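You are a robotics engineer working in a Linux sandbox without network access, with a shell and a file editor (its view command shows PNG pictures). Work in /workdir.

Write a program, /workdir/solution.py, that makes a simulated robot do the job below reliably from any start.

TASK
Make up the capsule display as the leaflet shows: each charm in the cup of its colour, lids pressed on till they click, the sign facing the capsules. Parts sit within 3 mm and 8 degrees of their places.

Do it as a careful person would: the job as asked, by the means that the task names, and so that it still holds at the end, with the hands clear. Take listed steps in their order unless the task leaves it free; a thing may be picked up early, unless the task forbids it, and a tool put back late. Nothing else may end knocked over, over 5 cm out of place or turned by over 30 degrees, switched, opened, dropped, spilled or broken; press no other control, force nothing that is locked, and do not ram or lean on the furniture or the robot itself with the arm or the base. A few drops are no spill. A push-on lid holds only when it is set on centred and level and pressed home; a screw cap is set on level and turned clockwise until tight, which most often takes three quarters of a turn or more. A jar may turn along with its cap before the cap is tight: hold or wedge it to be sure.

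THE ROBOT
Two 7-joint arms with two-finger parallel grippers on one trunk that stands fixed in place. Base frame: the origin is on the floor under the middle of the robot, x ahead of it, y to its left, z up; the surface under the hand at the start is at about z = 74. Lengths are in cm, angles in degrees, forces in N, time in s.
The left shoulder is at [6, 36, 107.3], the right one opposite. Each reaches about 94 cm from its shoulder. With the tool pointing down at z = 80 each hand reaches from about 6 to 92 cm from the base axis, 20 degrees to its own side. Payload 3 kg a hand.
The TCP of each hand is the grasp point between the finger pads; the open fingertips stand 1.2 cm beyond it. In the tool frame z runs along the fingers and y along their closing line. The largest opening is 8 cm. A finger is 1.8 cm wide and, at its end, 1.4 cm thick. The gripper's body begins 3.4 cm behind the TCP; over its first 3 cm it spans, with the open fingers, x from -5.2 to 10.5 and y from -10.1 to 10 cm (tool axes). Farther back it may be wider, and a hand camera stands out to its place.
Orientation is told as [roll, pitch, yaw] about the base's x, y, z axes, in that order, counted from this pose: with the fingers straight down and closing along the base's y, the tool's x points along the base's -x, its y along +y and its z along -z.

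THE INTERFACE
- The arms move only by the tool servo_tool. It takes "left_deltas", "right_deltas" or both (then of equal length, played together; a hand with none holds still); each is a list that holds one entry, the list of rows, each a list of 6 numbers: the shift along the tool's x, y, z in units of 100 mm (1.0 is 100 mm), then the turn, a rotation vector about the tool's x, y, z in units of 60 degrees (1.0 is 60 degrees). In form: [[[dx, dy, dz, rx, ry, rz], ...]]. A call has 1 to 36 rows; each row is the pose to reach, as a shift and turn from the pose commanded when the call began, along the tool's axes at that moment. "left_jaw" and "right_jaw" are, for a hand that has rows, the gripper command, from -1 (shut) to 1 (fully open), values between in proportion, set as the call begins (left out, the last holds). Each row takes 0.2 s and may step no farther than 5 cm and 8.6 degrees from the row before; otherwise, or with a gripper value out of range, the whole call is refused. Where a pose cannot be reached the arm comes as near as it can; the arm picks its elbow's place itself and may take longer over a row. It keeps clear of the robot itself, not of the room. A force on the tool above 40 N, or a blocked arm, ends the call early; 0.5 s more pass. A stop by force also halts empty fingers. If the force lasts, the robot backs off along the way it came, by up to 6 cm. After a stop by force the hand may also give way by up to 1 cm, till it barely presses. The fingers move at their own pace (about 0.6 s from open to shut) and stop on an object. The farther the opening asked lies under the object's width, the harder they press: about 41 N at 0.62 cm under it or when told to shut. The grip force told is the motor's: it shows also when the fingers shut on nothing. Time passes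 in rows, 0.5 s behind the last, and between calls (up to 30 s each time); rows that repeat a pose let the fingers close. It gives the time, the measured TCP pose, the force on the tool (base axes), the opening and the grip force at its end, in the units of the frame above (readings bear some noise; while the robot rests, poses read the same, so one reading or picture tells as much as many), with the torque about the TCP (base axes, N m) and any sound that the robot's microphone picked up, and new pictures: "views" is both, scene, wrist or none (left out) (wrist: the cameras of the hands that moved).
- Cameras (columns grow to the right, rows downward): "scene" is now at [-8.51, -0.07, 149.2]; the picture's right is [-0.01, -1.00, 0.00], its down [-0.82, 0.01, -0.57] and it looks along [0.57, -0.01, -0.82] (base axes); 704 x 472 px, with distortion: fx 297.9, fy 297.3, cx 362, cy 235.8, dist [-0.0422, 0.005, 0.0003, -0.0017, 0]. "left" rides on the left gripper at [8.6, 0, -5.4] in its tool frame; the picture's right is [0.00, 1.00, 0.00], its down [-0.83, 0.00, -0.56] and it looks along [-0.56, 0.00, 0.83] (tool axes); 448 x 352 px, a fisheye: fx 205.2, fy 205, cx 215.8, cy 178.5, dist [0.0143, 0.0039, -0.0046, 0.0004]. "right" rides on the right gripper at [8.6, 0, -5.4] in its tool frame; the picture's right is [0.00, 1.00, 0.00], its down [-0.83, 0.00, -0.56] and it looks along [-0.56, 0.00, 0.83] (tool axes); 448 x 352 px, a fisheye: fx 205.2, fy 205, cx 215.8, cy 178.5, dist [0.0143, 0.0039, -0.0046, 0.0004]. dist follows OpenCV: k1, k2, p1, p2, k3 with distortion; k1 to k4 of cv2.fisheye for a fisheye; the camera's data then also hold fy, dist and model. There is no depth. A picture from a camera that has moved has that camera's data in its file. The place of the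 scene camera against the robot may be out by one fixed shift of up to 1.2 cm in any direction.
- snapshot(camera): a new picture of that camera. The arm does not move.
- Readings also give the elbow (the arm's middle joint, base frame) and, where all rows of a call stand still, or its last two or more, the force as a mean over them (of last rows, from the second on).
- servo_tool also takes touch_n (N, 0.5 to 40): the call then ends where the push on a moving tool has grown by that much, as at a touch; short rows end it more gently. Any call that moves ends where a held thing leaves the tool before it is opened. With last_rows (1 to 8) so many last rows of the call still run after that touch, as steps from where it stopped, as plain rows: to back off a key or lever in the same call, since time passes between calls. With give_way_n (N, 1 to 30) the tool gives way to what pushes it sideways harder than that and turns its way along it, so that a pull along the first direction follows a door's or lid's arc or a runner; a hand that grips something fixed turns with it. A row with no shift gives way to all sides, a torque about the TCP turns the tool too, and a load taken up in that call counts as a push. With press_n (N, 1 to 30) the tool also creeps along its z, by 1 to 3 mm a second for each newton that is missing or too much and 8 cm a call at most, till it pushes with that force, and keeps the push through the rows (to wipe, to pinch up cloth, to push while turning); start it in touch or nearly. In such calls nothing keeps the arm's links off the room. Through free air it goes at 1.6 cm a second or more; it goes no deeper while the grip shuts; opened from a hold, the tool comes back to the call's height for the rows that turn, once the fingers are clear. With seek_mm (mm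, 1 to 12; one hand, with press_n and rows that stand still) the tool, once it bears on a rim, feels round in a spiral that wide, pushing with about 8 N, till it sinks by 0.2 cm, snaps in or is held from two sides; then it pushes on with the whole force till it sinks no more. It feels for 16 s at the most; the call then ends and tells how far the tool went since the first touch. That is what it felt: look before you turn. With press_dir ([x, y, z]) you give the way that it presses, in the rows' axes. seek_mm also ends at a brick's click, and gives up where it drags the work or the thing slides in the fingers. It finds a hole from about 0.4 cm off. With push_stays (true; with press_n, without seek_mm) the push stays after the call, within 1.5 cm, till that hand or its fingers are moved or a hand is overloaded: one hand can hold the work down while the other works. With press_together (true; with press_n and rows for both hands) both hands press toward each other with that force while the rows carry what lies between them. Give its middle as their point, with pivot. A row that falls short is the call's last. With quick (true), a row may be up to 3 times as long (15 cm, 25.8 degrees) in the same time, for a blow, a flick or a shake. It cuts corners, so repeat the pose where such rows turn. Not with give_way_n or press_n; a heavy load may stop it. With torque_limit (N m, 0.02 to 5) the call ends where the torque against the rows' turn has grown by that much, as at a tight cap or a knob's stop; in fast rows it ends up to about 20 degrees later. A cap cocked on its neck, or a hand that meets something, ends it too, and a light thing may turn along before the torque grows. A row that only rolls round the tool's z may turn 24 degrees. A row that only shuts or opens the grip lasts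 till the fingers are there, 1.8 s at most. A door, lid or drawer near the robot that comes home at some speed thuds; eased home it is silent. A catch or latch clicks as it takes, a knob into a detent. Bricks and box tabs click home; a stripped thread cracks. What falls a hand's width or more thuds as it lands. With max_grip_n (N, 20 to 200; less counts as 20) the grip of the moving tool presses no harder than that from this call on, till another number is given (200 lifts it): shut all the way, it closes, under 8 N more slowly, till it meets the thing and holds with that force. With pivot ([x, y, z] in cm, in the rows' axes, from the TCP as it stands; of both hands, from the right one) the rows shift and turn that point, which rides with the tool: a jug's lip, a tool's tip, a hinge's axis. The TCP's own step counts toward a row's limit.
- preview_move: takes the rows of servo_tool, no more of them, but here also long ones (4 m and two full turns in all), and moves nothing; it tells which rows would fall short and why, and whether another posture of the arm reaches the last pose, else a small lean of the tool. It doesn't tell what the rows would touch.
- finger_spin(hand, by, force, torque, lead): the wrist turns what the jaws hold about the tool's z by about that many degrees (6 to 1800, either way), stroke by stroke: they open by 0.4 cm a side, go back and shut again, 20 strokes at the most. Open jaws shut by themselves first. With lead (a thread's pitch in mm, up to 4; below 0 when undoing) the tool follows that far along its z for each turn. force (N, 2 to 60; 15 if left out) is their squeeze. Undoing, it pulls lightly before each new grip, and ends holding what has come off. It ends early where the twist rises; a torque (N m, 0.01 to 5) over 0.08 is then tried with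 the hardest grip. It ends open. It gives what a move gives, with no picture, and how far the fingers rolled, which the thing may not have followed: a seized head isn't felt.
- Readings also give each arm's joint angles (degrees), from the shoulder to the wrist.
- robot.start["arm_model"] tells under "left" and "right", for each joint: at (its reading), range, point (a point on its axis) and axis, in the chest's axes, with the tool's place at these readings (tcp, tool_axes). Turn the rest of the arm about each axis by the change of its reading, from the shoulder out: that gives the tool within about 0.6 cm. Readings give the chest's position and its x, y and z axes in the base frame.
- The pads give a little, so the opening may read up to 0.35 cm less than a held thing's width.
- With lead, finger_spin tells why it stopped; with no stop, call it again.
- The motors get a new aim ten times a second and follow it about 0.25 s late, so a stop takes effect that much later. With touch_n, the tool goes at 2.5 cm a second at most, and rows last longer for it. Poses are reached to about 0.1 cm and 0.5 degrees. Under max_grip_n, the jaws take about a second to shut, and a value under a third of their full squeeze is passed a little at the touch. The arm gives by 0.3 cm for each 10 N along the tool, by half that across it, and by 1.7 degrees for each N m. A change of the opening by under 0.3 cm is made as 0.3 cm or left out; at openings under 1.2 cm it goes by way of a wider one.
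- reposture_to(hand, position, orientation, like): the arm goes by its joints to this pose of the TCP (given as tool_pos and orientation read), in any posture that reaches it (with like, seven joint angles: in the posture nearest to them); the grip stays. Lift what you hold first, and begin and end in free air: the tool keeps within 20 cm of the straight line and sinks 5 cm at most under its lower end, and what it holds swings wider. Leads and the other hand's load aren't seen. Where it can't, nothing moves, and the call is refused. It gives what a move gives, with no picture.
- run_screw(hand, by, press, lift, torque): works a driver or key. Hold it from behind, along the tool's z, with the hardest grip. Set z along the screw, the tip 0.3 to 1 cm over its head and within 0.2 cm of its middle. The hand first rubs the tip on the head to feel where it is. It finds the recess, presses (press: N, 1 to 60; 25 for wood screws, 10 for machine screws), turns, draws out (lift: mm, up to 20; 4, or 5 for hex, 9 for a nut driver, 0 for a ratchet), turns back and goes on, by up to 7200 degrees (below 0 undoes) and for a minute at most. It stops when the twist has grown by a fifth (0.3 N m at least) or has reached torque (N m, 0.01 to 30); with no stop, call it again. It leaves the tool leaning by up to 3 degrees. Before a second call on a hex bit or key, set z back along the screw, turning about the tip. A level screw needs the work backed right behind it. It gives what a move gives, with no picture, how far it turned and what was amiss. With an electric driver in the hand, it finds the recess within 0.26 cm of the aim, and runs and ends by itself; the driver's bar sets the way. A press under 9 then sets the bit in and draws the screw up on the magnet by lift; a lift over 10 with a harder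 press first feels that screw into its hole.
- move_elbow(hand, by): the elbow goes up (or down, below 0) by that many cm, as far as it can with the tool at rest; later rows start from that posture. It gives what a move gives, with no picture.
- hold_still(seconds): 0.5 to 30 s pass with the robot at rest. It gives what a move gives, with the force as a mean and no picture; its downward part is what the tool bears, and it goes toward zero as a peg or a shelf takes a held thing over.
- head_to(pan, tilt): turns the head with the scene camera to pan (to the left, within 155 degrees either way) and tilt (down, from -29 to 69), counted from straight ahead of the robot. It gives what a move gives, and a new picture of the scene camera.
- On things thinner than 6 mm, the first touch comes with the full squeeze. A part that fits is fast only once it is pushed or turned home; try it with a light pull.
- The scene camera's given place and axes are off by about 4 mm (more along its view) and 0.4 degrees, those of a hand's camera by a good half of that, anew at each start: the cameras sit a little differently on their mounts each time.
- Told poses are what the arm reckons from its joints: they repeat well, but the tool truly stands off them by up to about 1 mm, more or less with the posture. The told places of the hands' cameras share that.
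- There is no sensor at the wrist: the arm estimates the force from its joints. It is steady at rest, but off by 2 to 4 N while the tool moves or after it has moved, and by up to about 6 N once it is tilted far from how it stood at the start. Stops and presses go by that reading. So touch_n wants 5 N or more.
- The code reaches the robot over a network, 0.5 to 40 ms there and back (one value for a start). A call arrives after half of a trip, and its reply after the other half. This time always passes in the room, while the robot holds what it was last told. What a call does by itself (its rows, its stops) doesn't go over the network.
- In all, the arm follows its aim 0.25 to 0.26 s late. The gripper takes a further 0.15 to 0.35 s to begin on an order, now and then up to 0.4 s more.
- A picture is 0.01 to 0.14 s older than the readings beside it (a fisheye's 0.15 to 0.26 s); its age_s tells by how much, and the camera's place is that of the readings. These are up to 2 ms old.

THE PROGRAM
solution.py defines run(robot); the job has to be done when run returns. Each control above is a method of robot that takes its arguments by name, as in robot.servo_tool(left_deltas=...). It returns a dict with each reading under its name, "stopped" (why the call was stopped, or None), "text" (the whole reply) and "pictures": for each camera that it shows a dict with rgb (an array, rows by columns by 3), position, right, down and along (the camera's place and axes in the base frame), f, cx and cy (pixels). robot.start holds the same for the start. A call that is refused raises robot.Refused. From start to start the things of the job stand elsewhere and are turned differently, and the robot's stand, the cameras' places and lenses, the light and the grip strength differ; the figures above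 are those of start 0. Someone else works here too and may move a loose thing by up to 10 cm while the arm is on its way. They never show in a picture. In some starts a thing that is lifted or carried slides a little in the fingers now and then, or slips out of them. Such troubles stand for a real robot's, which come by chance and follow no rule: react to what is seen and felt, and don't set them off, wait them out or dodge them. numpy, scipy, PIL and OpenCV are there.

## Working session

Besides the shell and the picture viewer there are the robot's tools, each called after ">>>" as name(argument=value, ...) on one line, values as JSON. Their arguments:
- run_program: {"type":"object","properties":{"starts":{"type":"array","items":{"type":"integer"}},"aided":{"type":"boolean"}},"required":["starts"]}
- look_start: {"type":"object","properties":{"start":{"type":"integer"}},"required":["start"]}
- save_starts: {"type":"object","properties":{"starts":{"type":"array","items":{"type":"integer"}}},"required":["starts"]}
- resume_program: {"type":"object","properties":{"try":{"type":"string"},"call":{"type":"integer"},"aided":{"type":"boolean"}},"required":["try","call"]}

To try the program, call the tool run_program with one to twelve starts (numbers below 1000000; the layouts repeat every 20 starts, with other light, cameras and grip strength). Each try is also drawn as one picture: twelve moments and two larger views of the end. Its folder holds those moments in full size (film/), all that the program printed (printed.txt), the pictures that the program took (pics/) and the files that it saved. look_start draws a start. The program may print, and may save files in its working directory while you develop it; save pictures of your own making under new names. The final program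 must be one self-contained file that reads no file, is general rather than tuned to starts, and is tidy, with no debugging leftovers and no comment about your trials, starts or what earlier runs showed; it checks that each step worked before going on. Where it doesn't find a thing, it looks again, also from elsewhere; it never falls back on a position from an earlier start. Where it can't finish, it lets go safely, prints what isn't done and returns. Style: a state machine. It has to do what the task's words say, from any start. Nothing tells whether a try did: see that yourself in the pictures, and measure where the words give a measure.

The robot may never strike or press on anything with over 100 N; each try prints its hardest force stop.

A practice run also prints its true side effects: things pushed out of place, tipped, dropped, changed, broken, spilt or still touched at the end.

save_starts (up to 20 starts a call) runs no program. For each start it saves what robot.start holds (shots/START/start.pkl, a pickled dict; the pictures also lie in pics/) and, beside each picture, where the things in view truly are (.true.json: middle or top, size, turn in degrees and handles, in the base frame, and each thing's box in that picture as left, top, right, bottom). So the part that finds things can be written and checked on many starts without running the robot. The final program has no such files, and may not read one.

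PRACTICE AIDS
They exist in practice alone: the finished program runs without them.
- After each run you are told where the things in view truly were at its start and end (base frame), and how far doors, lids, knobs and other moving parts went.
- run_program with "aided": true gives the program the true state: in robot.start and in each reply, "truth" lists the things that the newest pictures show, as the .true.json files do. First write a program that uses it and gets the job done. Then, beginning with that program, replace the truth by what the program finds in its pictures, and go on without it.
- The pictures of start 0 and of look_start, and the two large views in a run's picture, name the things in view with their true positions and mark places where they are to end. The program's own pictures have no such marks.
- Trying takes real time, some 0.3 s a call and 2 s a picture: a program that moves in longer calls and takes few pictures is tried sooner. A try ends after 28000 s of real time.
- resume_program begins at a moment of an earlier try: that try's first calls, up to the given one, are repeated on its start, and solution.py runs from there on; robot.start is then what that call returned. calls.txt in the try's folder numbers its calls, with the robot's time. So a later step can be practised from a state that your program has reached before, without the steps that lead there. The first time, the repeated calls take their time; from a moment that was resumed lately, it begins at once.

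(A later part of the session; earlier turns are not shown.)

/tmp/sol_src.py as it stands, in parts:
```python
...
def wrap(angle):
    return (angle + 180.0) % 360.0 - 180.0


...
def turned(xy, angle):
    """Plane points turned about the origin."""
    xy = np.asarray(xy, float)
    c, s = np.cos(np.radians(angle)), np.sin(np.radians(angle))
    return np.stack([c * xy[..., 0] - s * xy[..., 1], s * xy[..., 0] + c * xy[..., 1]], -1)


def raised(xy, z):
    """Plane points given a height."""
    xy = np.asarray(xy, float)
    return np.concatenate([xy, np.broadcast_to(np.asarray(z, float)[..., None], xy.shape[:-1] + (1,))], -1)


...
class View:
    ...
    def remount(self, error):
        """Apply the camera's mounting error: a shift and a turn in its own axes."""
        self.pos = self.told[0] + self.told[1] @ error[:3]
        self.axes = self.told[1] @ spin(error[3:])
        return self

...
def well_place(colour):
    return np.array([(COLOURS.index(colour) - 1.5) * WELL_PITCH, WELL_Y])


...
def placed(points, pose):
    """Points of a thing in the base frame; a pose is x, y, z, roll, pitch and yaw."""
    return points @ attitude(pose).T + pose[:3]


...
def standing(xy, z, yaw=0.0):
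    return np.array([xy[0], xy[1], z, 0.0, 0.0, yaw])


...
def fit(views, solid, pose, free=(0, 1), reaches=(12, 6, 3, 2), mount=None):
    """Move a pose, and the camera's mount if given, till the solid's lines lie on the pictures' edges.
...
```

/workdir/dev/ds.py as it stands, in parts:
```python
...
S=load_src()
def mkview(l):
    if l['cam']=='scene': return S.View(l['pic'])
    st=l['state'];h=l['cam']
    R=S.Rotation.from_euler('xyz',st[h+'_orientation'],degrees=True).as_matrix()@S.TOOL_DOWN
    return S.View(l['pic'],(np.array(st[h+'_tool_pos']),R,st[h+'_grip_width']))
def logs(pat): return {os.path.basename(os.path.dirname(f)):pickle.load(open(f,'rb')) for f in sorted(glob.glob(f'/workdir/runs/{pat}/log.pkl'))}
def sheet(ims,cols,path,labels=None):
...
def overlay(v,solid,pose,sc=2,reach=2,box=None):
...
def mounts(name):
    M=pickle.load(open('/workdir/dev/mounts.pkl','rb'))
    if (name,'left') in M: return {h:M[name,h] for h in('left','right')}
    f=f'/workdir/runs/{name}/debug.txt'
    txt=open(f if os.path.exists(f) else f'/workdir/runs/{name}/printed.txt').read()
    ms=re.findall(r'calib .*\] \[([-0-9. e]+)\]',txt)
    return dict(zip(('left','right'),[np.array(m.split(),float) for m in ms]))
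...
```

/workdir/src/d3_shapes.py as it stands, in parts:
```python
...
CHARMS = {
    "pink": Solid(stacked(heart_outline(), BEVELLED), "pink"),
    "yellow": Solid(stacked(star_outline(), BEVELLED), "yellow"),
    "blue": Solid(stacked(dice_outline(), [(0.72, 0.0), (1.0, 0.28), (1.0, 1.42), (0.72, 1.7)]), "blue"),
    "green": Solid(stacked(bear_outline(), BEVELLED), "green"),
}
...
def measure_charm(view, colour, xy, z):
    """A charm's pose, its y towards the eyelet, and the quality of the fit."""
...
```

>>> run_program(starts=[1,2,5,13], aided=true)

```text
start 1: the program ran to its end; ended at 196 s after 101 calls; force stops 0; side effects: none; picture: runs/011_start1/film.png
truly, at the start (base frame, cm): capsule display block middle [48.4, 5.6, 75.2], turned -91.0 degrees; capsule cup middle [36.8, -5.8, 75.3], turned 152.0 degrees; heart charm middle [29.7, -2.0, 74.6], turned 28.0 degrees; capsule cup middle [55.5, 24.4, 75.3], turned 69.0 degrees; star charm middle [36.7, 4.4, 74.6], turned 123.0 degrees; capsule cup middle [38.0, 27.3, 75.3], turned -179.0 degrees; dice charm middle [32.0, -17.4, 74.8], turned -58.0 degrees; capsule cup middle [60.5, 33.5, 75.3], turned 122.0 degrees; bear charm middle [53.6, 36.3, 74.6], turned 177.0 degrees; capsule sign middle [49.8, -22.9, 78.8], turned -74.0 degrees; capsule lid middle [39.1, -15.4, 75.3], turned -92.0 degrees; capsule lid middle [59.3, -11.7, 75.3], turned -105.0 degrees; capsule lid middle [29.2, -24.9, 75.3], turned 171.0 degrees; capsule lid middle [40.5, -25.9, 75.3], turned 87.0 degrees; bead loop middle [89.9, 29.5, 104.1], turned -86.0 degrees; sign rest middle [49.8, -22.9, 75.1], turned -74.0 degrees
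truly, at the end (base frame, cm): capsule display block middle [48.4, 5.6, 75.2], turned -91.0 degrees; capsule cup middle [36.8, -5.8, 75.3], turned 152.0 degrees; heart charm middle [29.7, -2.0, 74.6], turned 28.0 degrees; capsule cup middle [55.5, 24.4, 75.3], turned 69.0 degrees; star charm middle [36.7, 4.4, 74.6], turned 123.0 degrees; capsule cup middle [38.0, 27.3, 75.3], turned -179.0 degrees; dice charm middle [32.0, -17.4, 74.8], turned -58.0 degrees; capsule cup middle [60.5, 33.5, 75.3], turned 122.0 degrees; bear charm middle [53.6, 36.3, 74.6], turned 177.0 degrees; capsule sign middle [52.2, 6.4, 80.2], turned -91.0 degrees; capsule lid middle [39.1, -15.4, 75.3], turned -92.0 degrees; capsule lid middle [59.3, -11.7, 75.3], turned -105.0 degrees; capsule lid middle [29.2, -24.9, 75.3], turned 171.0 degrees; capsule lid middle [40.5, -25.9, 75.3], turned 87.0 degrees; screw-on key ring middle [39.9, 46.5, 77.0], turned -90.0 degrees; star bead middle [40.0, 51.2, 75.4], turned -90.0 degrees

start 2: the program ran to its end; ended at 162 s after 93 calls; force stops 0; side effects: none; picture: runs/011_start2/film.png
truly, at the start (base frame, cm): capsule display block middle [55.2, 9.9, 75.2], turned 92.0 degrees; capsule cup middle [32.6, 42.1, 75.3], turned 158.0 degrees; heart charm middle [38.4, 19.8, 74.6], turned 26.0 degrees; capsule cup middle [39.8, 12.9, 75.3], turned 67.0 degrees; star charm middle [55.9, 29.3, 74.6], turned -173.0 degrees; capsule cup middle [31.3, 19.6, 75.3], turned 106.0 degrees; dice charm middle [38.2, 5.2, 74.8], turned 172.0 degrees; capsule cup middle [42.0, 34.7, 75.3], turned -91.0 degrees; bear charm middle [36.8, 28.7, 74.6], turned 13.0 degrees; capsule sign middle [57.8, -11.5, 78.8], turned -60.0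 degrees; capsule lid middle [41.6, -17.9, 75.3], turned -59.0 degrees; capsule lid middle [37.2, -26.4, 75.3], turned 108.0 degrees; capsule lid middle [40.2, -0.7, 75.3], turned -60.0 degrees; capsule lid middle [34.2, -10.1, 75.3], turned 177.0 degrees; cracked bead middle [56.1, 46.6, 75.6], turned -95.0 degrees; sign rest middle [57.8, -11.5, 75.1], turned -60.0 degrees
truly, at the end (base frame, cm): capsule display block middle [55.1, 9.9, 75.2], turned 92.0 degrees; capsule cup middle [32.6, 42.1, 75.3], turned 158.0 degrees; heart charm middle [38.4, 19.8, 74.6], turned 26.0 degrees; capsule cup middle [39.8, 12.9, 75.3], turned 67.0 degrees; star charm middle [55.9, 29.3, 74.6], turned -173.0 degrees; capsule cup middle [31.3, 19.6, 75.3], turned 106.0 degrees; dice charm middle [38.2, 5.2, 74.8], turned 172.0 degrees; capsule cup middle [42.0, 34.7, 75.3], turned -91.0 degrees; bear charm middle [36.8, 28.7, 74.6], turned 13.0 degrees; capsule sign middle [51.1, 8.8, 80.2], turned 92.0 degrees; capsule lid middle [41.6, -17.9, 75.3], turned -59.0 degrees; capsule lid middle [37.2, -26.4, 75.3], turned 108.0 degrees; capsule lid middle [40.2, -0.7, 75.3], turned -60.0 degrees; capsule lid middle [34.2, -10.1, 75.3], turned 177.0 degrees; screw-on key ring middle [44.9, 46.5, 77.0], turned -90.0 degrees; star bead middle [45.0, 51.2, 75.4], turned -90.0 degrees
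Not done: [('sign', 'teal')]

start 5: the program ran to its end; ended at 185 s after 97 calls; force stops 0; side effects: none; picture: runs/011_start5/film.png
truly, at the start (base frame, cm): capsule display block middle [54.5, -4.2, 75.2], turned -89.0 degrees; capsule cup middle [62.7, 28.8, 75.3], turned -171.0 degrees; heart charm middle [43.1, -6.3, 74.6], turned 41.0 degrees; capsule cup middle [64.9, -11.1, 75.3], turned -161.0 degrees; star charm middle [43.8, -0.7, 74.6], turned -70.0 degrees; capsule cup middle [46.7, 17.6, 75.3], turned 36.0 degrees; dice charm middle [52.2, -30.8, 74.8], turned 89.0 degrees; capsule cup middle [41.0, 6.0, 75.3], turned 45.0 degrees; bear charm middle [36.7, 25.2, 74.6], turned 51.0 degrees; capsule sign middle [63.0, -32.5, 78.8], turned -62.0 degrees; capsule lid middle [33.9, -12.1, 75.3], turned 66.0 degrees; capsule lid middle [33.9, -33.1, 75.3], turned -35.0 degrees; capsule lid middle [58.0, -22.5, 75.3], turned 0.0 degrees; capsule lid middle [41.3, -20.6, 75.3], turned -92.0 degrees; leaflet middle [83.1, -9.4, 87.3], turned -82.0 degrees; bead loop middle [94.9, 19.5, 104.1], turned -86.0 degrees
truly, at the end (base frame, cm): capsule display block middle [54.5, -4.2, 75.2], turned -89.0 degrees; capsule cup middle [62.7, 28.8, 75.3], turned -171.0 degrees; heart charm middle [43.1, -6.3, 74.6], turned 41.0 degrees; capsule cup middle [64.9, -11.1, 75.3], turned -161.0 degrees; star charm middle [43.8, -0.7, 74.6], turned -70.0 degrees; capsule cup middle [46.7, 17.6, 75.3], turned 36.0 degrees; dice charm middle [52.2, -30.8, 74.8], turned 89.0 degrees; capsule cup middle [41.0, 6.0, 75.3], turned 45.0 degrees; bear charm middle [36.7, 25.2, 74.6], turned 51.0 degrees; capsule sign middle [58.3, -3.1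, 80.2], turned -89.0 degrees; capsule lid middle [33.9, -12.1, 75.3], turned 66.0 degrees; capsule lid middle [33.9, -33.1, 75.3], turned -35.0 degrees; capsule lid middle [58.0, -22.5, 75.3], turned 0.0 degrees; capsule lid middle [41.3, -20.6, 75.3], turned -92.0 degrees; letter bead middle [44.9, 50.4, 75.6], turned -95.0 degrees; flower bead middle [44.9, 45.8, 75.4], turned -90.0 degrees

start 13: the program ran to its end; ended at 187 s after 96 calls; force stops 0; side effects: none; picture: runs/011_start13/film.png
truly, at the start (base frame, cm): capsule display block middle [53.4, -3.0, 75.2], turned 91.0 degrees; capsule cup middle [32.8, 21.6, 75.3], turned 84.0 degrees; heart charm middle [57.3, 22.7, 74.6], turned -159.0 degrees; capsule cup middle [27.6, 10.5, 75.3], turned 7.0 degrees; star charm middle [37.8, -14.9, 74.6], turned 34.0 degrees; capsule cup middle [44.4, 31.4, 75.3], turned -53.0 degrees; dice charm middle [37.8, -19.1, 74.8], turned 170.0 degrees; capsule cup middle [45.2, 19.6, 75.3], turned 96.0 degrees; bear charm middle [63.8, 28.8, 74.6], turned -140.0 degrees; capsule sign middle [48.2, -26.6, 78.8], turned -90.0 degrees; capsule lid middle [29.7, -30.4, 75.3], turned -124.0 degrees; capsule lid middle [40.1, -28.0, 75.3], turned 99.0 degrees; capsule lid middle [28.8, -19.9, 75.3], turned -104.0 degrees; capsule lid middle [39.8, -4.6, 75.3], turned 130.0 degrees; bead loop middle [89.9, 24.5, 104.1], turned -86.0 degrees; bead loop middle [89.9, 33.5, 104.1], turned -91.0 degrees
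truly, at the end (base frame, cm): capsule display block middle [53.4, -3.0, 75.2], turned 91.0 degrees; capsule cup middle [32.8, 21.6, 75.3], turned 84.0 degrees; heart charm middle [57.3, 22.7, 74.6], turned -159.0 degrees; capsule cup middle [27.6, 10.5, 75.3], turned 7.0 degrees; star charm middle [37.8, -14.9, 74.6], turned 34.0 degrees; capsule cup middle [44.4, 31.4, 75.3], turned -53.0 degrees; dice charm middle [37.8, -19.1, 74.8], turned 170.0 degrees; capsule cup middle [45.2, 19.6, 75.3], turned 96.0 degrees; bear charm middle [63.8, 28.8, 74.6], turned -140.0 degrees; capsule sign middle [49.6, -2.2, 80.2], turned 91.0 degrees; capsule lid middle [29.7, -30.4, 75.3], turned -124.0 degrees; capsule lid middle [40.1, -28.0, 75.3], turned 99.0 degrees; capsule lid middle [28.8, -19.9, 75.3], turned -104.0 degrees; capsule lid middle [39.8, -4.6, 75.3], turned 130.0 degrees; letter bead middle [39.9, 55.4, 75.6], turned -95.0 degrees; flower bead middle [39.9, 50.8, 75.4], turned -90.0 degrees
```

```bash
cd /workdir; for s in 1 2; do echo == $s; grep -vE "^--|calib|head" runs/011_start$s/debug.txt | sed "s/'name': //g; s/'size': \[[^]]*\]//g" | cut -c1-330; done; for s in 5 13; do echo == $s; grep -E "TRY|TRUTH|sign down|seek|SETB" runs/011_start$s/debug.txt | sed "s/'name': //g; s/'size': \[[^]]*\]//g" | cut -c1-330; done
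```

```text
== 1
    measure sign [  49.64  -18.6    74.6     0.      0.   -109.8 ] 0.04
    SETBACK sign not there
    SETBACK search
    measure sign [ 49.81 -23.02  74.6    0.     0.   -74.19] 0.73
    move right Stance(grip=Grip(yaw=180, xy=(0, 0), height=8.0, width=0.3, force=60.0, penalty=0.0, pitch=0.0, play=2.2), yaw=np.float64(105.81397410182967), room=2.0, merit=np.float64(-0.1175710823353663)) 88.95 2.0 None
    measure sign [ 50.01 -23.45  74.6    0.     0.   -74.32] 0.86
    confirm [-0.03  0.11  0.    0.    0.    0.  ] 0.93
    gripped [ 0.   -0.   -0.01] 0.24 27.6
    carried [array([ 53.51, -16.45]), array([52.3 ,  5.47])] 85.2 0.24
    block [ 0.03 -0.01  0.    0.    0.   -0.4 ] 1.0
    TRUTH [{'capsule sign', 'centre': [52.2, 6.0, 81.4], , 'yaw': -91.0, 'tilt': 0, 'foot_top_z': [77.2, 85.7]}] [{'capsule display block', 'centre': [48.4, 5.6, 75.2], , 'yaw': -91.0, 'tilt': 0, 'foot_top_z': [74.0, 76.5]}] [ 48.52   5.53  74.     0.     0.   268.55] [52.28  5.45 85.19] 88.95 [52.32  5.43 82.8 ]
    TRY 0 0 0 True err [-0.02  0.05] depth -0.02 F [-0.8, -1.0, -0.5] yaw -179.75 [0.1, 0.0]
    TRY 0 0.06 0 True err [-0.01  0.05] depth -0.01 F [-0.1, -1.0, 1.2] yaw -179.75 [0.1, 0.0]
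    TRY 0 0.12 0 True err [-0.01  0.11] depth 0.0 F [0.7, 0.1, -0.2] yaw -179.75 [0.1, 0.0]
    TRY 0 0.2 0 True err [-0.06  0.29] depth -0.03 F [0.0, -2.2, 1.6] yaw -179.75 [0.1, 0.0]
    TRY 0 -0.06 0 True err [-0.07  0.02] depth 0.0 F [0.8, -1.9, 1.2] yaw -179.65 [0.1, -0.1]
    TRY 0 -0.12 0 True err [ 0.04 -0.12] depth 0.02 F [0.8, -1.6, 0.8] yaw -179.65 [0.1, -0.1]
    TRY 0 -0.2 0 True err [-0.03 -0.15] depth 0.02 F [0.3, -1.6, -0.1] yaw -179.75 [0.1, -0.1]
    TRY 0 0 0 True err [0.01 0.03] depth 0.03 F [-0.2, 0.0, 1.9] yaw -179.75 [0.0, -0.2]
    TRY 0.15 0 0 True err [0.16 0.07] depth 0.0 F [0.7, -1.0, 0.2] yaw -179.65 [0.1, -0.1]
    TRY 0.3 0 0 True err [ 0.37 -0.01] depth 0.17 F [0.6, -0.3, 0.8] yaw -179.65 [0.1, 0.0]
    TRY -0.15 0 0 True err [-0.22  0.02] depth 0.01 F [-0.3, 0.2, 0.5] yaw -179.65 [0.0, -0.2]
    TRY -0.3 0 0 True err [-0.36  0.04] depth 0.04 F [0.6, -0.8, 1.2] yaw -179.65 [0.1, -0.1]
    TRY 0 0 1 True err [-0.06  0.02] depth 0.0 F [-0.3, 0.2, 0.6] yaw -179.15 [0.1, -0.2]
    TRY 0 0 -1 True err [-0.01  0.01] depth 0.02 F [0.3, -0.6, 0.9] yaw 179.05 [0.1, -0.1]
    TRY 0 0 0 True err [-0.06 -0.01] depth 0.01 F [-0.2, -1.1, 0.8] yaw -179.95 [0.1, -0.1]
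    block [-0.   -0.05  0.    0.    0.    0.25] 1.0
    TRUTH [{'capsule sign', 'centre': [52.3, 5.9, 81.4], , 'yaw': -91.0, 'tilt': 0, 'foot_top_z': [77.2, 85.7]}] [{'capsule display block', 'centre': [48.4, 5.6, 75.2], , 'yaw': -91.0, 'tilt': 0, 'foot_top_z': [74.0, 76.5]}] [ 48.52   5.47  74.     0.     0.   268.8 ] [52.34  5.38 85.15] 88.55 [52.32  5.39 82.8 ]
    block [-0.    0.03  0.    0.    0.    0.04] 1.0
    sign down [0.06 0.06 1.65] True [-0.1, -1.2, 0.4]
    seek [-0.09 -0.14  1.35] time: 172.3
left_tool_pos: [37.98, 52.99, 104.0]
left_orientation: [0.1, -0.1, -0.2]
left_force: [-1.6, 0.8, 0.0]
left_mean force: [-0.88, 1.14, -0.03]
left_torque: [-0.16, -0.16, -0.03]
left_grip_width: 7.99
left_finger_force: 0.1
left_joint angles: [-28.0, -31.2, 0.1, 154.1, -0.1, 57.0, -28.1]
left_elbow: [-2.2, 31.6, 138.61]
right_tool_pos: [52.23, 5.28, 84.15]
right_orientation: [-0.4, -0.9, 8
== 2
    measure sign [ 57.76 -11.48  74.6    0.     0.   -60.35] 0.71
    move right Stance(grip=Grip(yaw=0, xy=(0, 0), height=8.0, width=0.3, force=60.0, penalty=0.0, pitch=0.0, play=2.2), yaw=np.float64(-60.34542292423926), room=2.0, merit=np.float64(-0.06705046991582139)) 92.08 2.0 None
    measure sign [ 57.8  -11.29  74.6    0.     0.   -60.21] 0.97
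    confirm [-0.  0.  0.  0.  0.  0.] 0.98
    gripped [-0.01  0.01 -0.03] 0.24 38.1
    carried [array([58.39, -4.29]), array([51.39,  9.82])] 85.2 0.24
    block [ 0.01 -0.    0.    0.    0.   -0.28] 0.99
    TRUTH [{'capsule sign', 'centre': [51.4, 10.0, 81.5], , 'yaw': 92.0, 'tilt': 0, 'foot_top_z': [77.2, 85.8]}] [{'capsule display block', 'centre': [55.2, 9.9, 75.2], , 'yaw': 92.0, 'tilt': 0, 'foot_top_z': [74.0, 76.5]}] [55.2   9.96 74.    0.    0.   91.8 ] [51.41  9.79 85.23] 92.08 [51.4   9.84 82.8 ]
    TRY 0 0 0 True err [ 0.02 -0.02] depth 0.02 F [0.0, 0.0, 2.0] yaw 0.1 [-0.1, -0.1]
    TRY 0 0.06 0 True err [0.02 0.03] depth 0.04 F [0.1, 0.3, 2.0] yaw 0.1 [-0.1, -0.2]
    TRY 0 0.12 0 True err [-0.02  0.1 ] depth 0.04 F [-0.5, 0.5, 3.2] yaw 0.1 [-0.1, -0.2]
    TRY 0 0.2 0 True err [0.02 0.11] depth 0.05 F [0.1, 0.1, 2.8] yaw 0.1 [-0.1, -0.2]
    TRY 0 -0.06 0 True err [-0.03 -0.1 ] depth 0.01 F [1.0, -0.3, 2.3] yaw 0.1 [-0.1, -0.1]
    TRY 0 -0.12 0 True err [-0.07 -0.16] depth 0.02 F [0.6, 0.1, 3.5] yaw 0.1 [-0.1, -0.1]
    TRY 0 -0.2 0 True err [-0.02 -0.25] depth 0.03 F [0.5, 0.3, 3.1] yaw 0.1 [-0.1, -0.1]
    TRY 0 0 0 True err [ 0.04 -0.01] depth 0.02 F [-0.4, -0.6, 2.5] yaw 0.1 [-0.1, -0.1]
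    TRY 0.15 0 0 True err [ 0.13 -0.03] depth 0.01 F [-0.4, 0.5, 2.0] yaw 0.1 [-0.1, -0.1]
    TRY 0.3 0 0 True err [ 0.29 -0.02] depth 0.05 F [0.6, -1.0, 2.4] yaw 0.1 [-0.1, -0.2]
    TRY -0.15 0 0 True err [-0.14 -0.02] depth 0.02 F [-1.5, 0.1, 3.4] yaw 0.1 [-0.1, -0.1]
    TRY -0.3 0 0 True err [-0.27 -0.06] depth 0.0 F [-1.1, 0.2, 3.7] yaw 0.1 [-0.1, -0.1]
    TRY 0 0 1 True err [0.03 0.01] depth 0.01 F [-2.0, -2.2, 3.4] yaw 1.1 [-0.1, -0.1]
    TRY 0 0 -1 True err [ 0.07 -0.01] depth 0.03 F [0.8, -0.4, 1.3] yaw -0.8 [-0.1, -0.1]
    TRY 0 0 0 True err [ 0.05 -0.  ] depth 0.05 F [0.4, -1.6, 2.4] yaw 0.1 [-0.1, -0.1]
    block [-0.05 -0.05  0.    0.    0.    0.07] 0.98
    TRUTH [{'capsule sign', 'centre': [51.4, 10.0, 81.4], , 'yaw': 92.0, 'tilt': 0, 'foot_top_z': [77.1, 85.6]}] [{'capsule display block', 'centre': [55.2, 9.9, 75.2], , 'yaw': 92.0, 'tilt': 0, 'foot_top_z': [74.0, 76.5]}] [55.15  9.91 74.    0.    0.   91.87] [51.41  9.78 85.13] 91.8 [51.36  9.79 82.8 ]
    block [ 0.02  0.03  0.    0.    0.   -0.04] 0.99
    sign down [0.01 0.05 1.66] True [0.4, 0.0, 2.8]
    SETBACK stopped in row 8 (right hand): it sank and bears again, or is held from two sides; the commanded pose is now the measured one
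    SETBACK lost
    measure sign [50.75  9.18 74.    0.    0.   16.03] 0.03
    SETBACK sign not there
    SETBACK search
== 5
    TRUTH [{'capsule sign', 'centre': [58.3, -3.7, 81.4], , 'yaw': -89.0, 'tilt': 0, 'foot_top_z': [77.2, 85.7]}] [{'capsule display block', 'centre': [54.5, -4.2, 75.2], , 'yaw': -89.0, 'tilt': 0, 'foot_top_z': [74.0, 76.5]}] [ 54.51  -4.35  74.     0.     0.   270.5 ] [58.26 -4.34 85.18] 90.48 [58.31 -4.32 82.8 ]
    TRY 0 0 0 True err [-0.03  0.03] depth 0.0 F [-1.8, 0.5, 1.3] yaw -179.8 [0.1, 0.0]
    TRY 0 0.06 0 True err [-0.01  0.05] depth 0.0 F [-2.4, 0.0, 2.5] yaw -179.8 [0.1, 0.0]
    TRY 0 0.12 0 True err [0.   0.13] depth -0.03 F [-3.5, -0.3, 2.5] yaw -179.8 [0.1, 0.1]
    TRY 0 0.2 0 True err [-0.01  0.22] depth -0.04 F [-2.3, -0.2, 3.1] yaw -179.8 [0.1, 0.1]
    TRY 0 -0.06 0 True err [0.01 0.  ] depth 0.02 F [-1.0, 0.1, 1.6] yaw -179.8 [0.1, 0.0]
    TRY 0 -0.12 0 True err [ 0.   -0.15] depth -0.02 F [-3.3, 0.8, 2.4] yaw -179.8 [0.1, 0.1]
    TRY 0 -0.2 0 True err [-0.03 -0.22] depth -0.04 F [-2.1, 0.0, 3.2] yaw -179.8 [0.1, 0.1]
    TRY 0 0 0 True err [-0.02 -0.03] depth 0.0 F [-1.7, -0.3, 2.0] yaw -179.8 [0.1, 0.0]
    TRY 0.15 0 0 True err [0.07 0.01] depth 0.01 F [-0.8, 2.2, 2.2] yaw -179.8 [0.1, 0.0]
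    TRY 0.3 0 0 False err [0.31 0.01] depth 0.88 F [-1.7, -1.2, 2.1] yaw -179.9 [0.1, 0.4]
    TRY -0.15 0 0 True err [-0.2   0.01] depth 0.01 F [-1.8, 0.8, 2.8] yaw -179.8 [0.1, 0.0]
    TRY -0.3 0 0 True err [-0.39  0.04] depth 0.0 F [-2.1, -0.4, 2.0] yaw -179.8 [0.1, 0.0]
    TRY 0 0 1 True err [-0.04  0.01] depth -0.01 F [-2.0, -0.1, 1.1] yaw -179.0 [0.1, 0.1]
    TRY 0 0 -1 True err [-0.04  0.03] depth 0.03 F [-1.7, 0.1, 1.9] yaw 179.1 [0.2, -0.3]
    TRY 0 0 0 True err [-0.01 -0.01] depth -0.01 F [-1.8, 0.2, 2.2] yaw -179.9 [0.1, 0.1]
    TRUTH [{'capsule sign', 'centre': [58.3, -3.7, 81.3], , 'yaw': -89.0, 'tilt': 0, 'foot_top_z': [77.1, 85.6]}] [{'capsule display block', 'centre': [54.5, -4.2, 75.2], , 'yaw': -89.0, 'tilt': 0, 'foot_top_z': [74.0, 76.5]}] [ 54.5   -4.33  74.     0.     0.   270.53] [58.29 -4.34 85.13] 90.5 [58.3  -4.29 82.8 ]
    sign down [0.06 0.08 1.66] True [-2.0, -0.3, 2.2]
    seek [0.02 0.07 1.33] time: 166.0
== 13
    TRUTH [{'capsule sign', 'centre': [49.5, -2.7, 81.5], , 'yaw': 91.0, 'tilt': 0, 'foot_top_z': [77.2, 85.7]}] [{'capsule display block', 'centre': [53.4, -3.0, 75.2], , 'yaw': 91.0, 'tilt': 0, 'foot_top_z': [74.0, 76.5]}] [53.29 -3.09 74.    0.    0.   90.35] [49.46 -3.15 85.19] 90.48 [49.49 -3.11 82.8 ]
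    TRY 0 0 0 True err [ 0.   -0.06] depth 0.03 F [-0.1, -0.5, 0.8] yaw 0.25 [0.1, -0.3]
    TRY 0 0.06 0 True err [-0.01 -0.02] depth 0.01 F [0.5, -0.4, -0.3] yaw -0.05 [0.0, -0.1]
    TRY 0 0.12 0 True err [-0.03  0.07] depth 0.02 F [-1.1, 0.5, -0.9] yaw -0.05 [0.1, -0.1]
    TRY 0 0.2 0 True err [-0.02  0.18] depth 0.0 F [0.2, 0.7, 0.9] yaw -0.05 [0.1, 0.0]
    TRY 0 -0.06 0 True err [ 0.05 -0.08] depth 0.03 F [0.0, 0.2, -0.5] yaw -0.05 [0.1, 0.0]
    TRY 0 -0.12 0 True err [ 0.05 -0.12] depth 0.04 F [0.3, 0.5, 0.6] yaw -0.05 [0.1, -0.1]
    TRY 0 -0.2 0 True err [ 0.02 -0.22] depth 0.0 F [0.9, 0.2, 1.3] yaw -0.05 [0.1, 0.0]
    TRY 0 0 0 True err [ 0.08 -0.01] depth 0.03 F [1.3, 0.0, 2.2] yaw -0.05 [0.1, 0.0]
    TRY 0.15 0 0 True err [0.23 0.01] depth 0.05 F [0.1, -1.3, 0.7] yaw 0.05 [0.1, -0.2]
    TRY 0.3 0 0 True err [0.33 0.02] depth 0.04 F [0.6, -0.6, 0.7] yaw 0.05 [0.1, -0.2]
    TRY -0.15 0 0 True err [-0.15 -0.02] depth 0.04 F [-0.8, -2.2, -0.8] yaw 0.05 [0.1, -0.3]
    TRY -0.3 0 0 True err [-0.23 -0.03] depth 0.06 F [0.7, -0.7, 0.8] yaw 0.05 [0.1, -0.2]
    TRY 0 0 1 True err [ 0.04 -0.02] depth 0.05 F [0.5, -1.1, 1.3] yaw 1.05 [0.1, -0.2]
    TRY 0 0 -1 True err [-0.03 -0.02] depth 0.02 F [0.9, -0.6, 1.6] yaw -0.95 [0.0, -0.1]
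    TRY 0 0 0 True err [ 0.05 -0.04] depth 0.04 F [-0.1, -0.4, 2.0] yaw 0.05 [0.1, -0.3]
    TRUTH [{'capsule sign', 'centre': [49.5, -2.6, 81.3], , 'yaw': 90.0, 'tilt': 0, 'foot_top_z': [77.1, 85.6]}] [{'capsule display block', 'centre': [53.4, -3.0, 75.2], , 'yaw': 91.0, 'tilt': 0, 'foot_top_z': [74.0, 76.5]}] [53.32 -3.11 74.    0.    0.   90.38] [49.51 -3.17 85.05] 90.35 [49.52 -3.14 82.8 ]
    sign down [ 0.05 -0.03  1.64] True [-0.1, -0.5, 0.8]
    seek [-0.01 -0.1   1.04] time: 168.2
```

```bash
cd /workdir/dev; cat > t_sg.py <<'E'
from ds import *
ims=[];lab=[]
for name,log in logs('011_start[15]').items():
    for k,l in enumerate(log):
        if l['cam']!='scene' and 'sign' in l['tag']:
            ims.append(l['pic']['rgb']); lab.append(f"{name[4:]} {k} {l['tag'][:12]}")
print(len(ims),lab); sheet(ims[:6]+ims[7:10]+ims[-3:],4,'/workdir/v/sg.png',lab[:6]+lab[7:10]+lab[-3:])
E
python t_sg.py
```

```text
19 ['start1 9 locate_sign ', 'start1 11 locate_sign ', "start1 12 take ('sign'", "start1 13 slot_sign ('", "start1 14 slot_sign ('", "start1 15 slot_sign ('", "start1 16 slot_sign ('", "start1 17 slot_sign ('", "start1 18 slot_sign ('", "start1 19 slot_sign ('", 'start5 9 locate_sign ', "start5 10 take ('sign'", "start5 11 slot_sign ('", "start5 12 slot_sign ('", "start5 13 slot_sign ('", "start5 14 slot_sign ('", "start5 15 slot_sign ('", "start5 16 slot_sign ('", "start5 17 slot_sign ('"]
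```

View /workdir/v/sg.png

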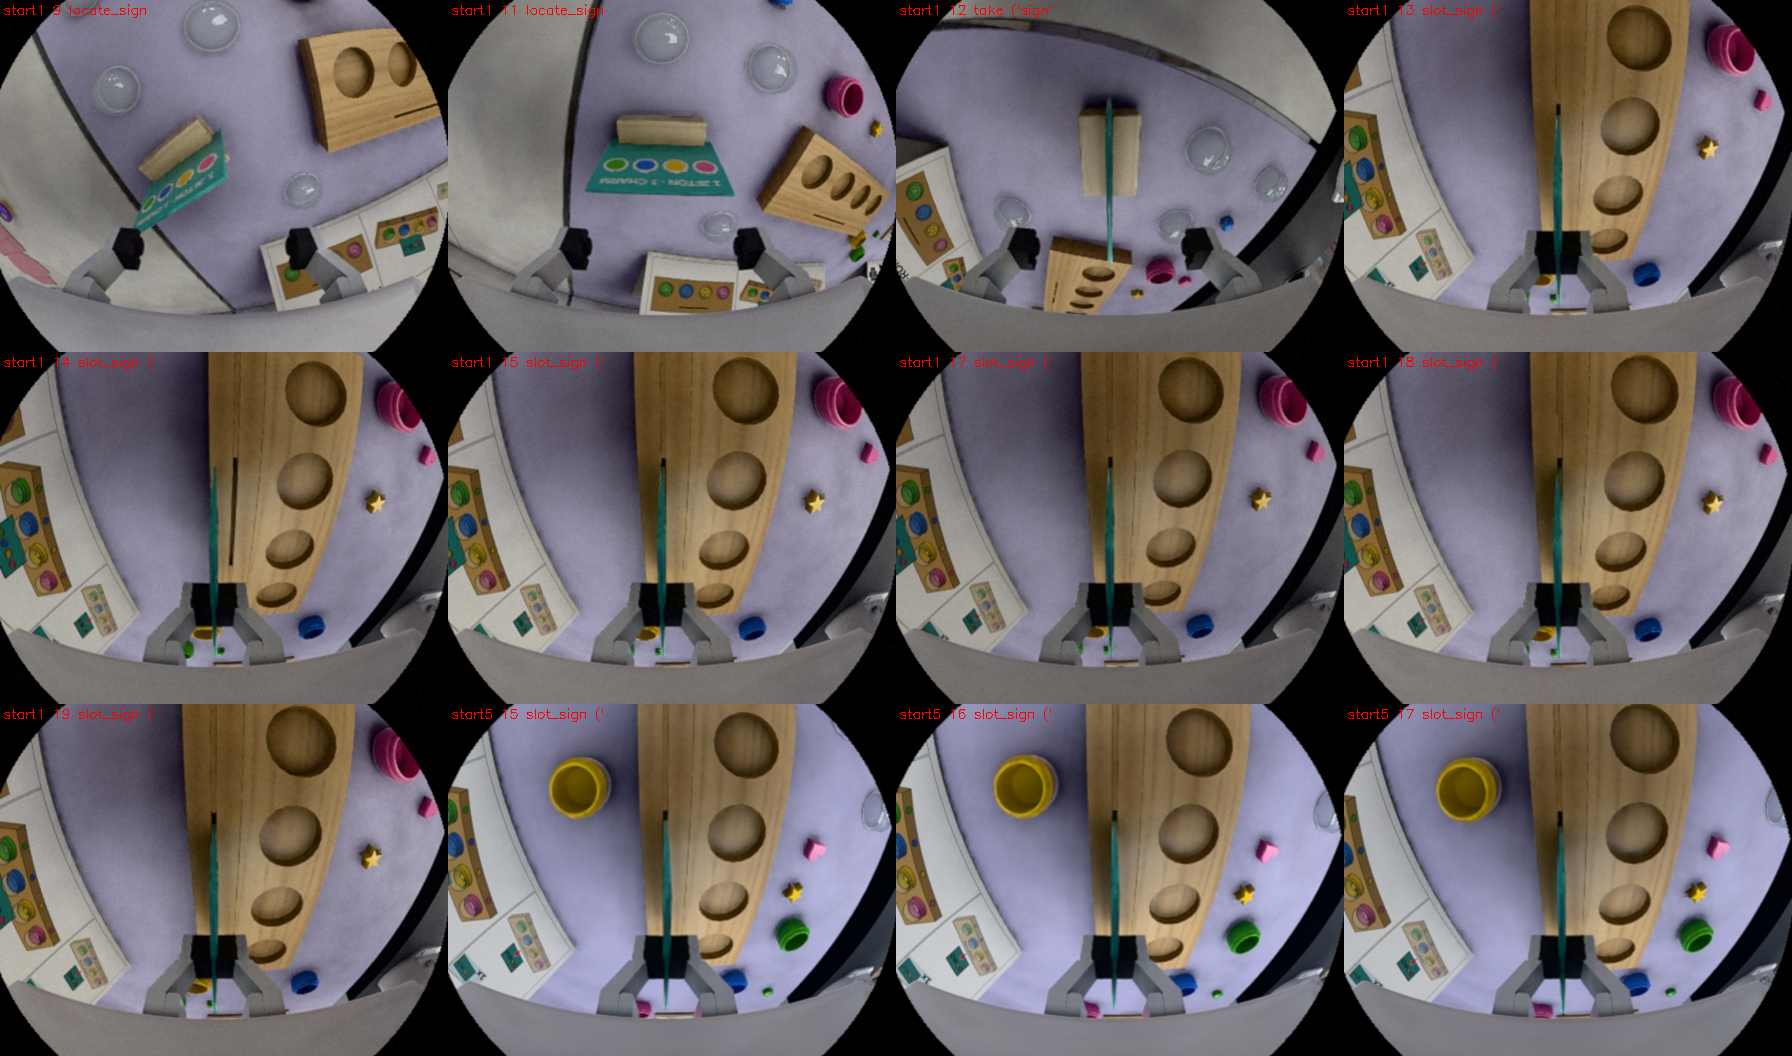

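```bash
cd /workdir/dev; cat > t_in.py <<'E'
from ds import *
np.set_printoptions(precision=2,suppress=True)
ims=[];lab=[]
for name,log in logs(sys.argv[1]).items():
    M=mounts(name)
    for k,l in enumerate(log):
        if l['cam']!='scene' and l['tag'].split()[0] in('drop_charm','check_charm') and l['state'][l['cam']+'_grip_width']>7:
            v=mkview(l).remount(M[l['cam']]); col=l['tag'].split("'")[3]
            t=[t for t in l['truth'] if {'pink':'heart','yellow':'star','blue':'dice','green':'bear'}[col] in t['name']][0]
            b=[t for t in l['truth'] if 'block' in t['name']][0]
            w=S.placed(S.raised(S.well_place(col),0),S.standing(b['centre'],74,b['yaw']))
            cup=min([t for t in l['truth'] if 'cup' in t['name']],key=lambda t:np.linalg.norm(t['centre'][:2]-w[:2]))
            pc,qc=S.fit([v],S.MOUTH,S.standing(w,S.WELL_Z),(0,1),(6,3,2))
            p,q=S.measure_charm(v,col,pc[:2],75.75)
            off={'pink':-0.09,'yellow':0.12,'blue':0,'green':0.05}[col]
            print(name,col,'cup',pc[:2]-cup['centre'][:2],round(qc,2),'cup-well',cup['centre'][:2]-w[:2],'charm-cup true',np.array(t['centre'][:2])-cup['centre'][:2],'meas',p[:2]+S.turned((0,off),p[5])-pc[:2],'yaw',round(S.wrap(p[5]-t['yaw']),1),'q',round(q,2),t['foot_top_z'],cup['foot_top_z'])
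            ims.append(overlay(v,S.CHARMS[col],p,4,2,36)); lab.append(f'{name[4:]} {col} {q:.2f}')
sheet(ims[:20],5,'/workdir/v/in.png',lab)
E
python t_in.py '009*'
```

```text
009_start1 pink cup [ 0.04 -0.08] 1.0 cup-well [ 0.02 -0.03] charm-cup true [-0.1 -0.3] meas [-0.1  -0.21] yaw -1.3 q 0.78 [75.8, 77.1] [75.4, 78.1]
009_start1 yellow cup [ 0.05 -0.09] 1.0 cup-well [ 0.04 -0.03] charm-cup true [ 0.2 -0.1] meas [ 0.02 -0.15] yaw -72.0 q 0.86 [75.8, 77.1] [75.4, 78.1]
009_start1 blue cup [ 0.11 -0.08] 1.0 cup-well [0.06 0.07] charm-cup true [ 0.2 -0.2] meas [ 0.11 -0.13] yaw 0.4 q 0.96 [75.8, 77.5] [75.4, 78.1]
009_start1 green cup [ 0.03 -0.07] 1.0 cup-well [0.08 0.07] charm-cup true [ 0.  -0.2] meas [-0.  -0.2] yaw 3.2 q 0.77 [75.8, 77.1] [75.4, 78.1]
009_start2 pink cup [0.03 0.09] 1.0 cup-well [-0.05  0.03] charm-cup true [0.2 0. ] meas [ 0.14 -0.01] yaw -0.1 q 0.62 [75.8, 77.1] [75.4, 78.1]
009_start2 yellow cup [ 0.07 -0.01] 1.0 cup-well [0.08 0.14] charm-cup true [-0.3  0. ] meas [-0.01 -0.05] yaw 145.1 q 0.79 [75.8, 77.1] [75.4, 78.1]
009_start2 blue cup [0.05 0.04] 1.0 cup-well [0.02 0.04] charm-cup true [-0.1  0. ] meas [-0.06  0.05] yaw 91.1 q 1.0 [75.8, 77.5] [75.4, 78.1]
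009_start2 green cup [0.08 0.06] 1.0 cup-well [-0.04 -0.06] charm-cup true [0.5 0. ] meas [ 0.37 -0.02] yaw -1.4 q 0.58 [75.8, 77.1] [75.4, 78.1]
009_start9 pink cup [0.02 0.  ] 1.0 cup-well [0.1 0.1] charm-cup true [ 0.6 -0.2] meas [ 0.7  -0.24] yaw 166.6 q 0.38 [75.8, 78.1] [75.4, 78.1]
009_start9 yellow cup [-0.03  0.01] 1.0 cup-well [0.  0.1] charm-cup true [-0.1  0.3] meas [-0.27  0.23] yaw -72.3 q 0.64 [75.8, 77.1] [75.4, 78.1]
```

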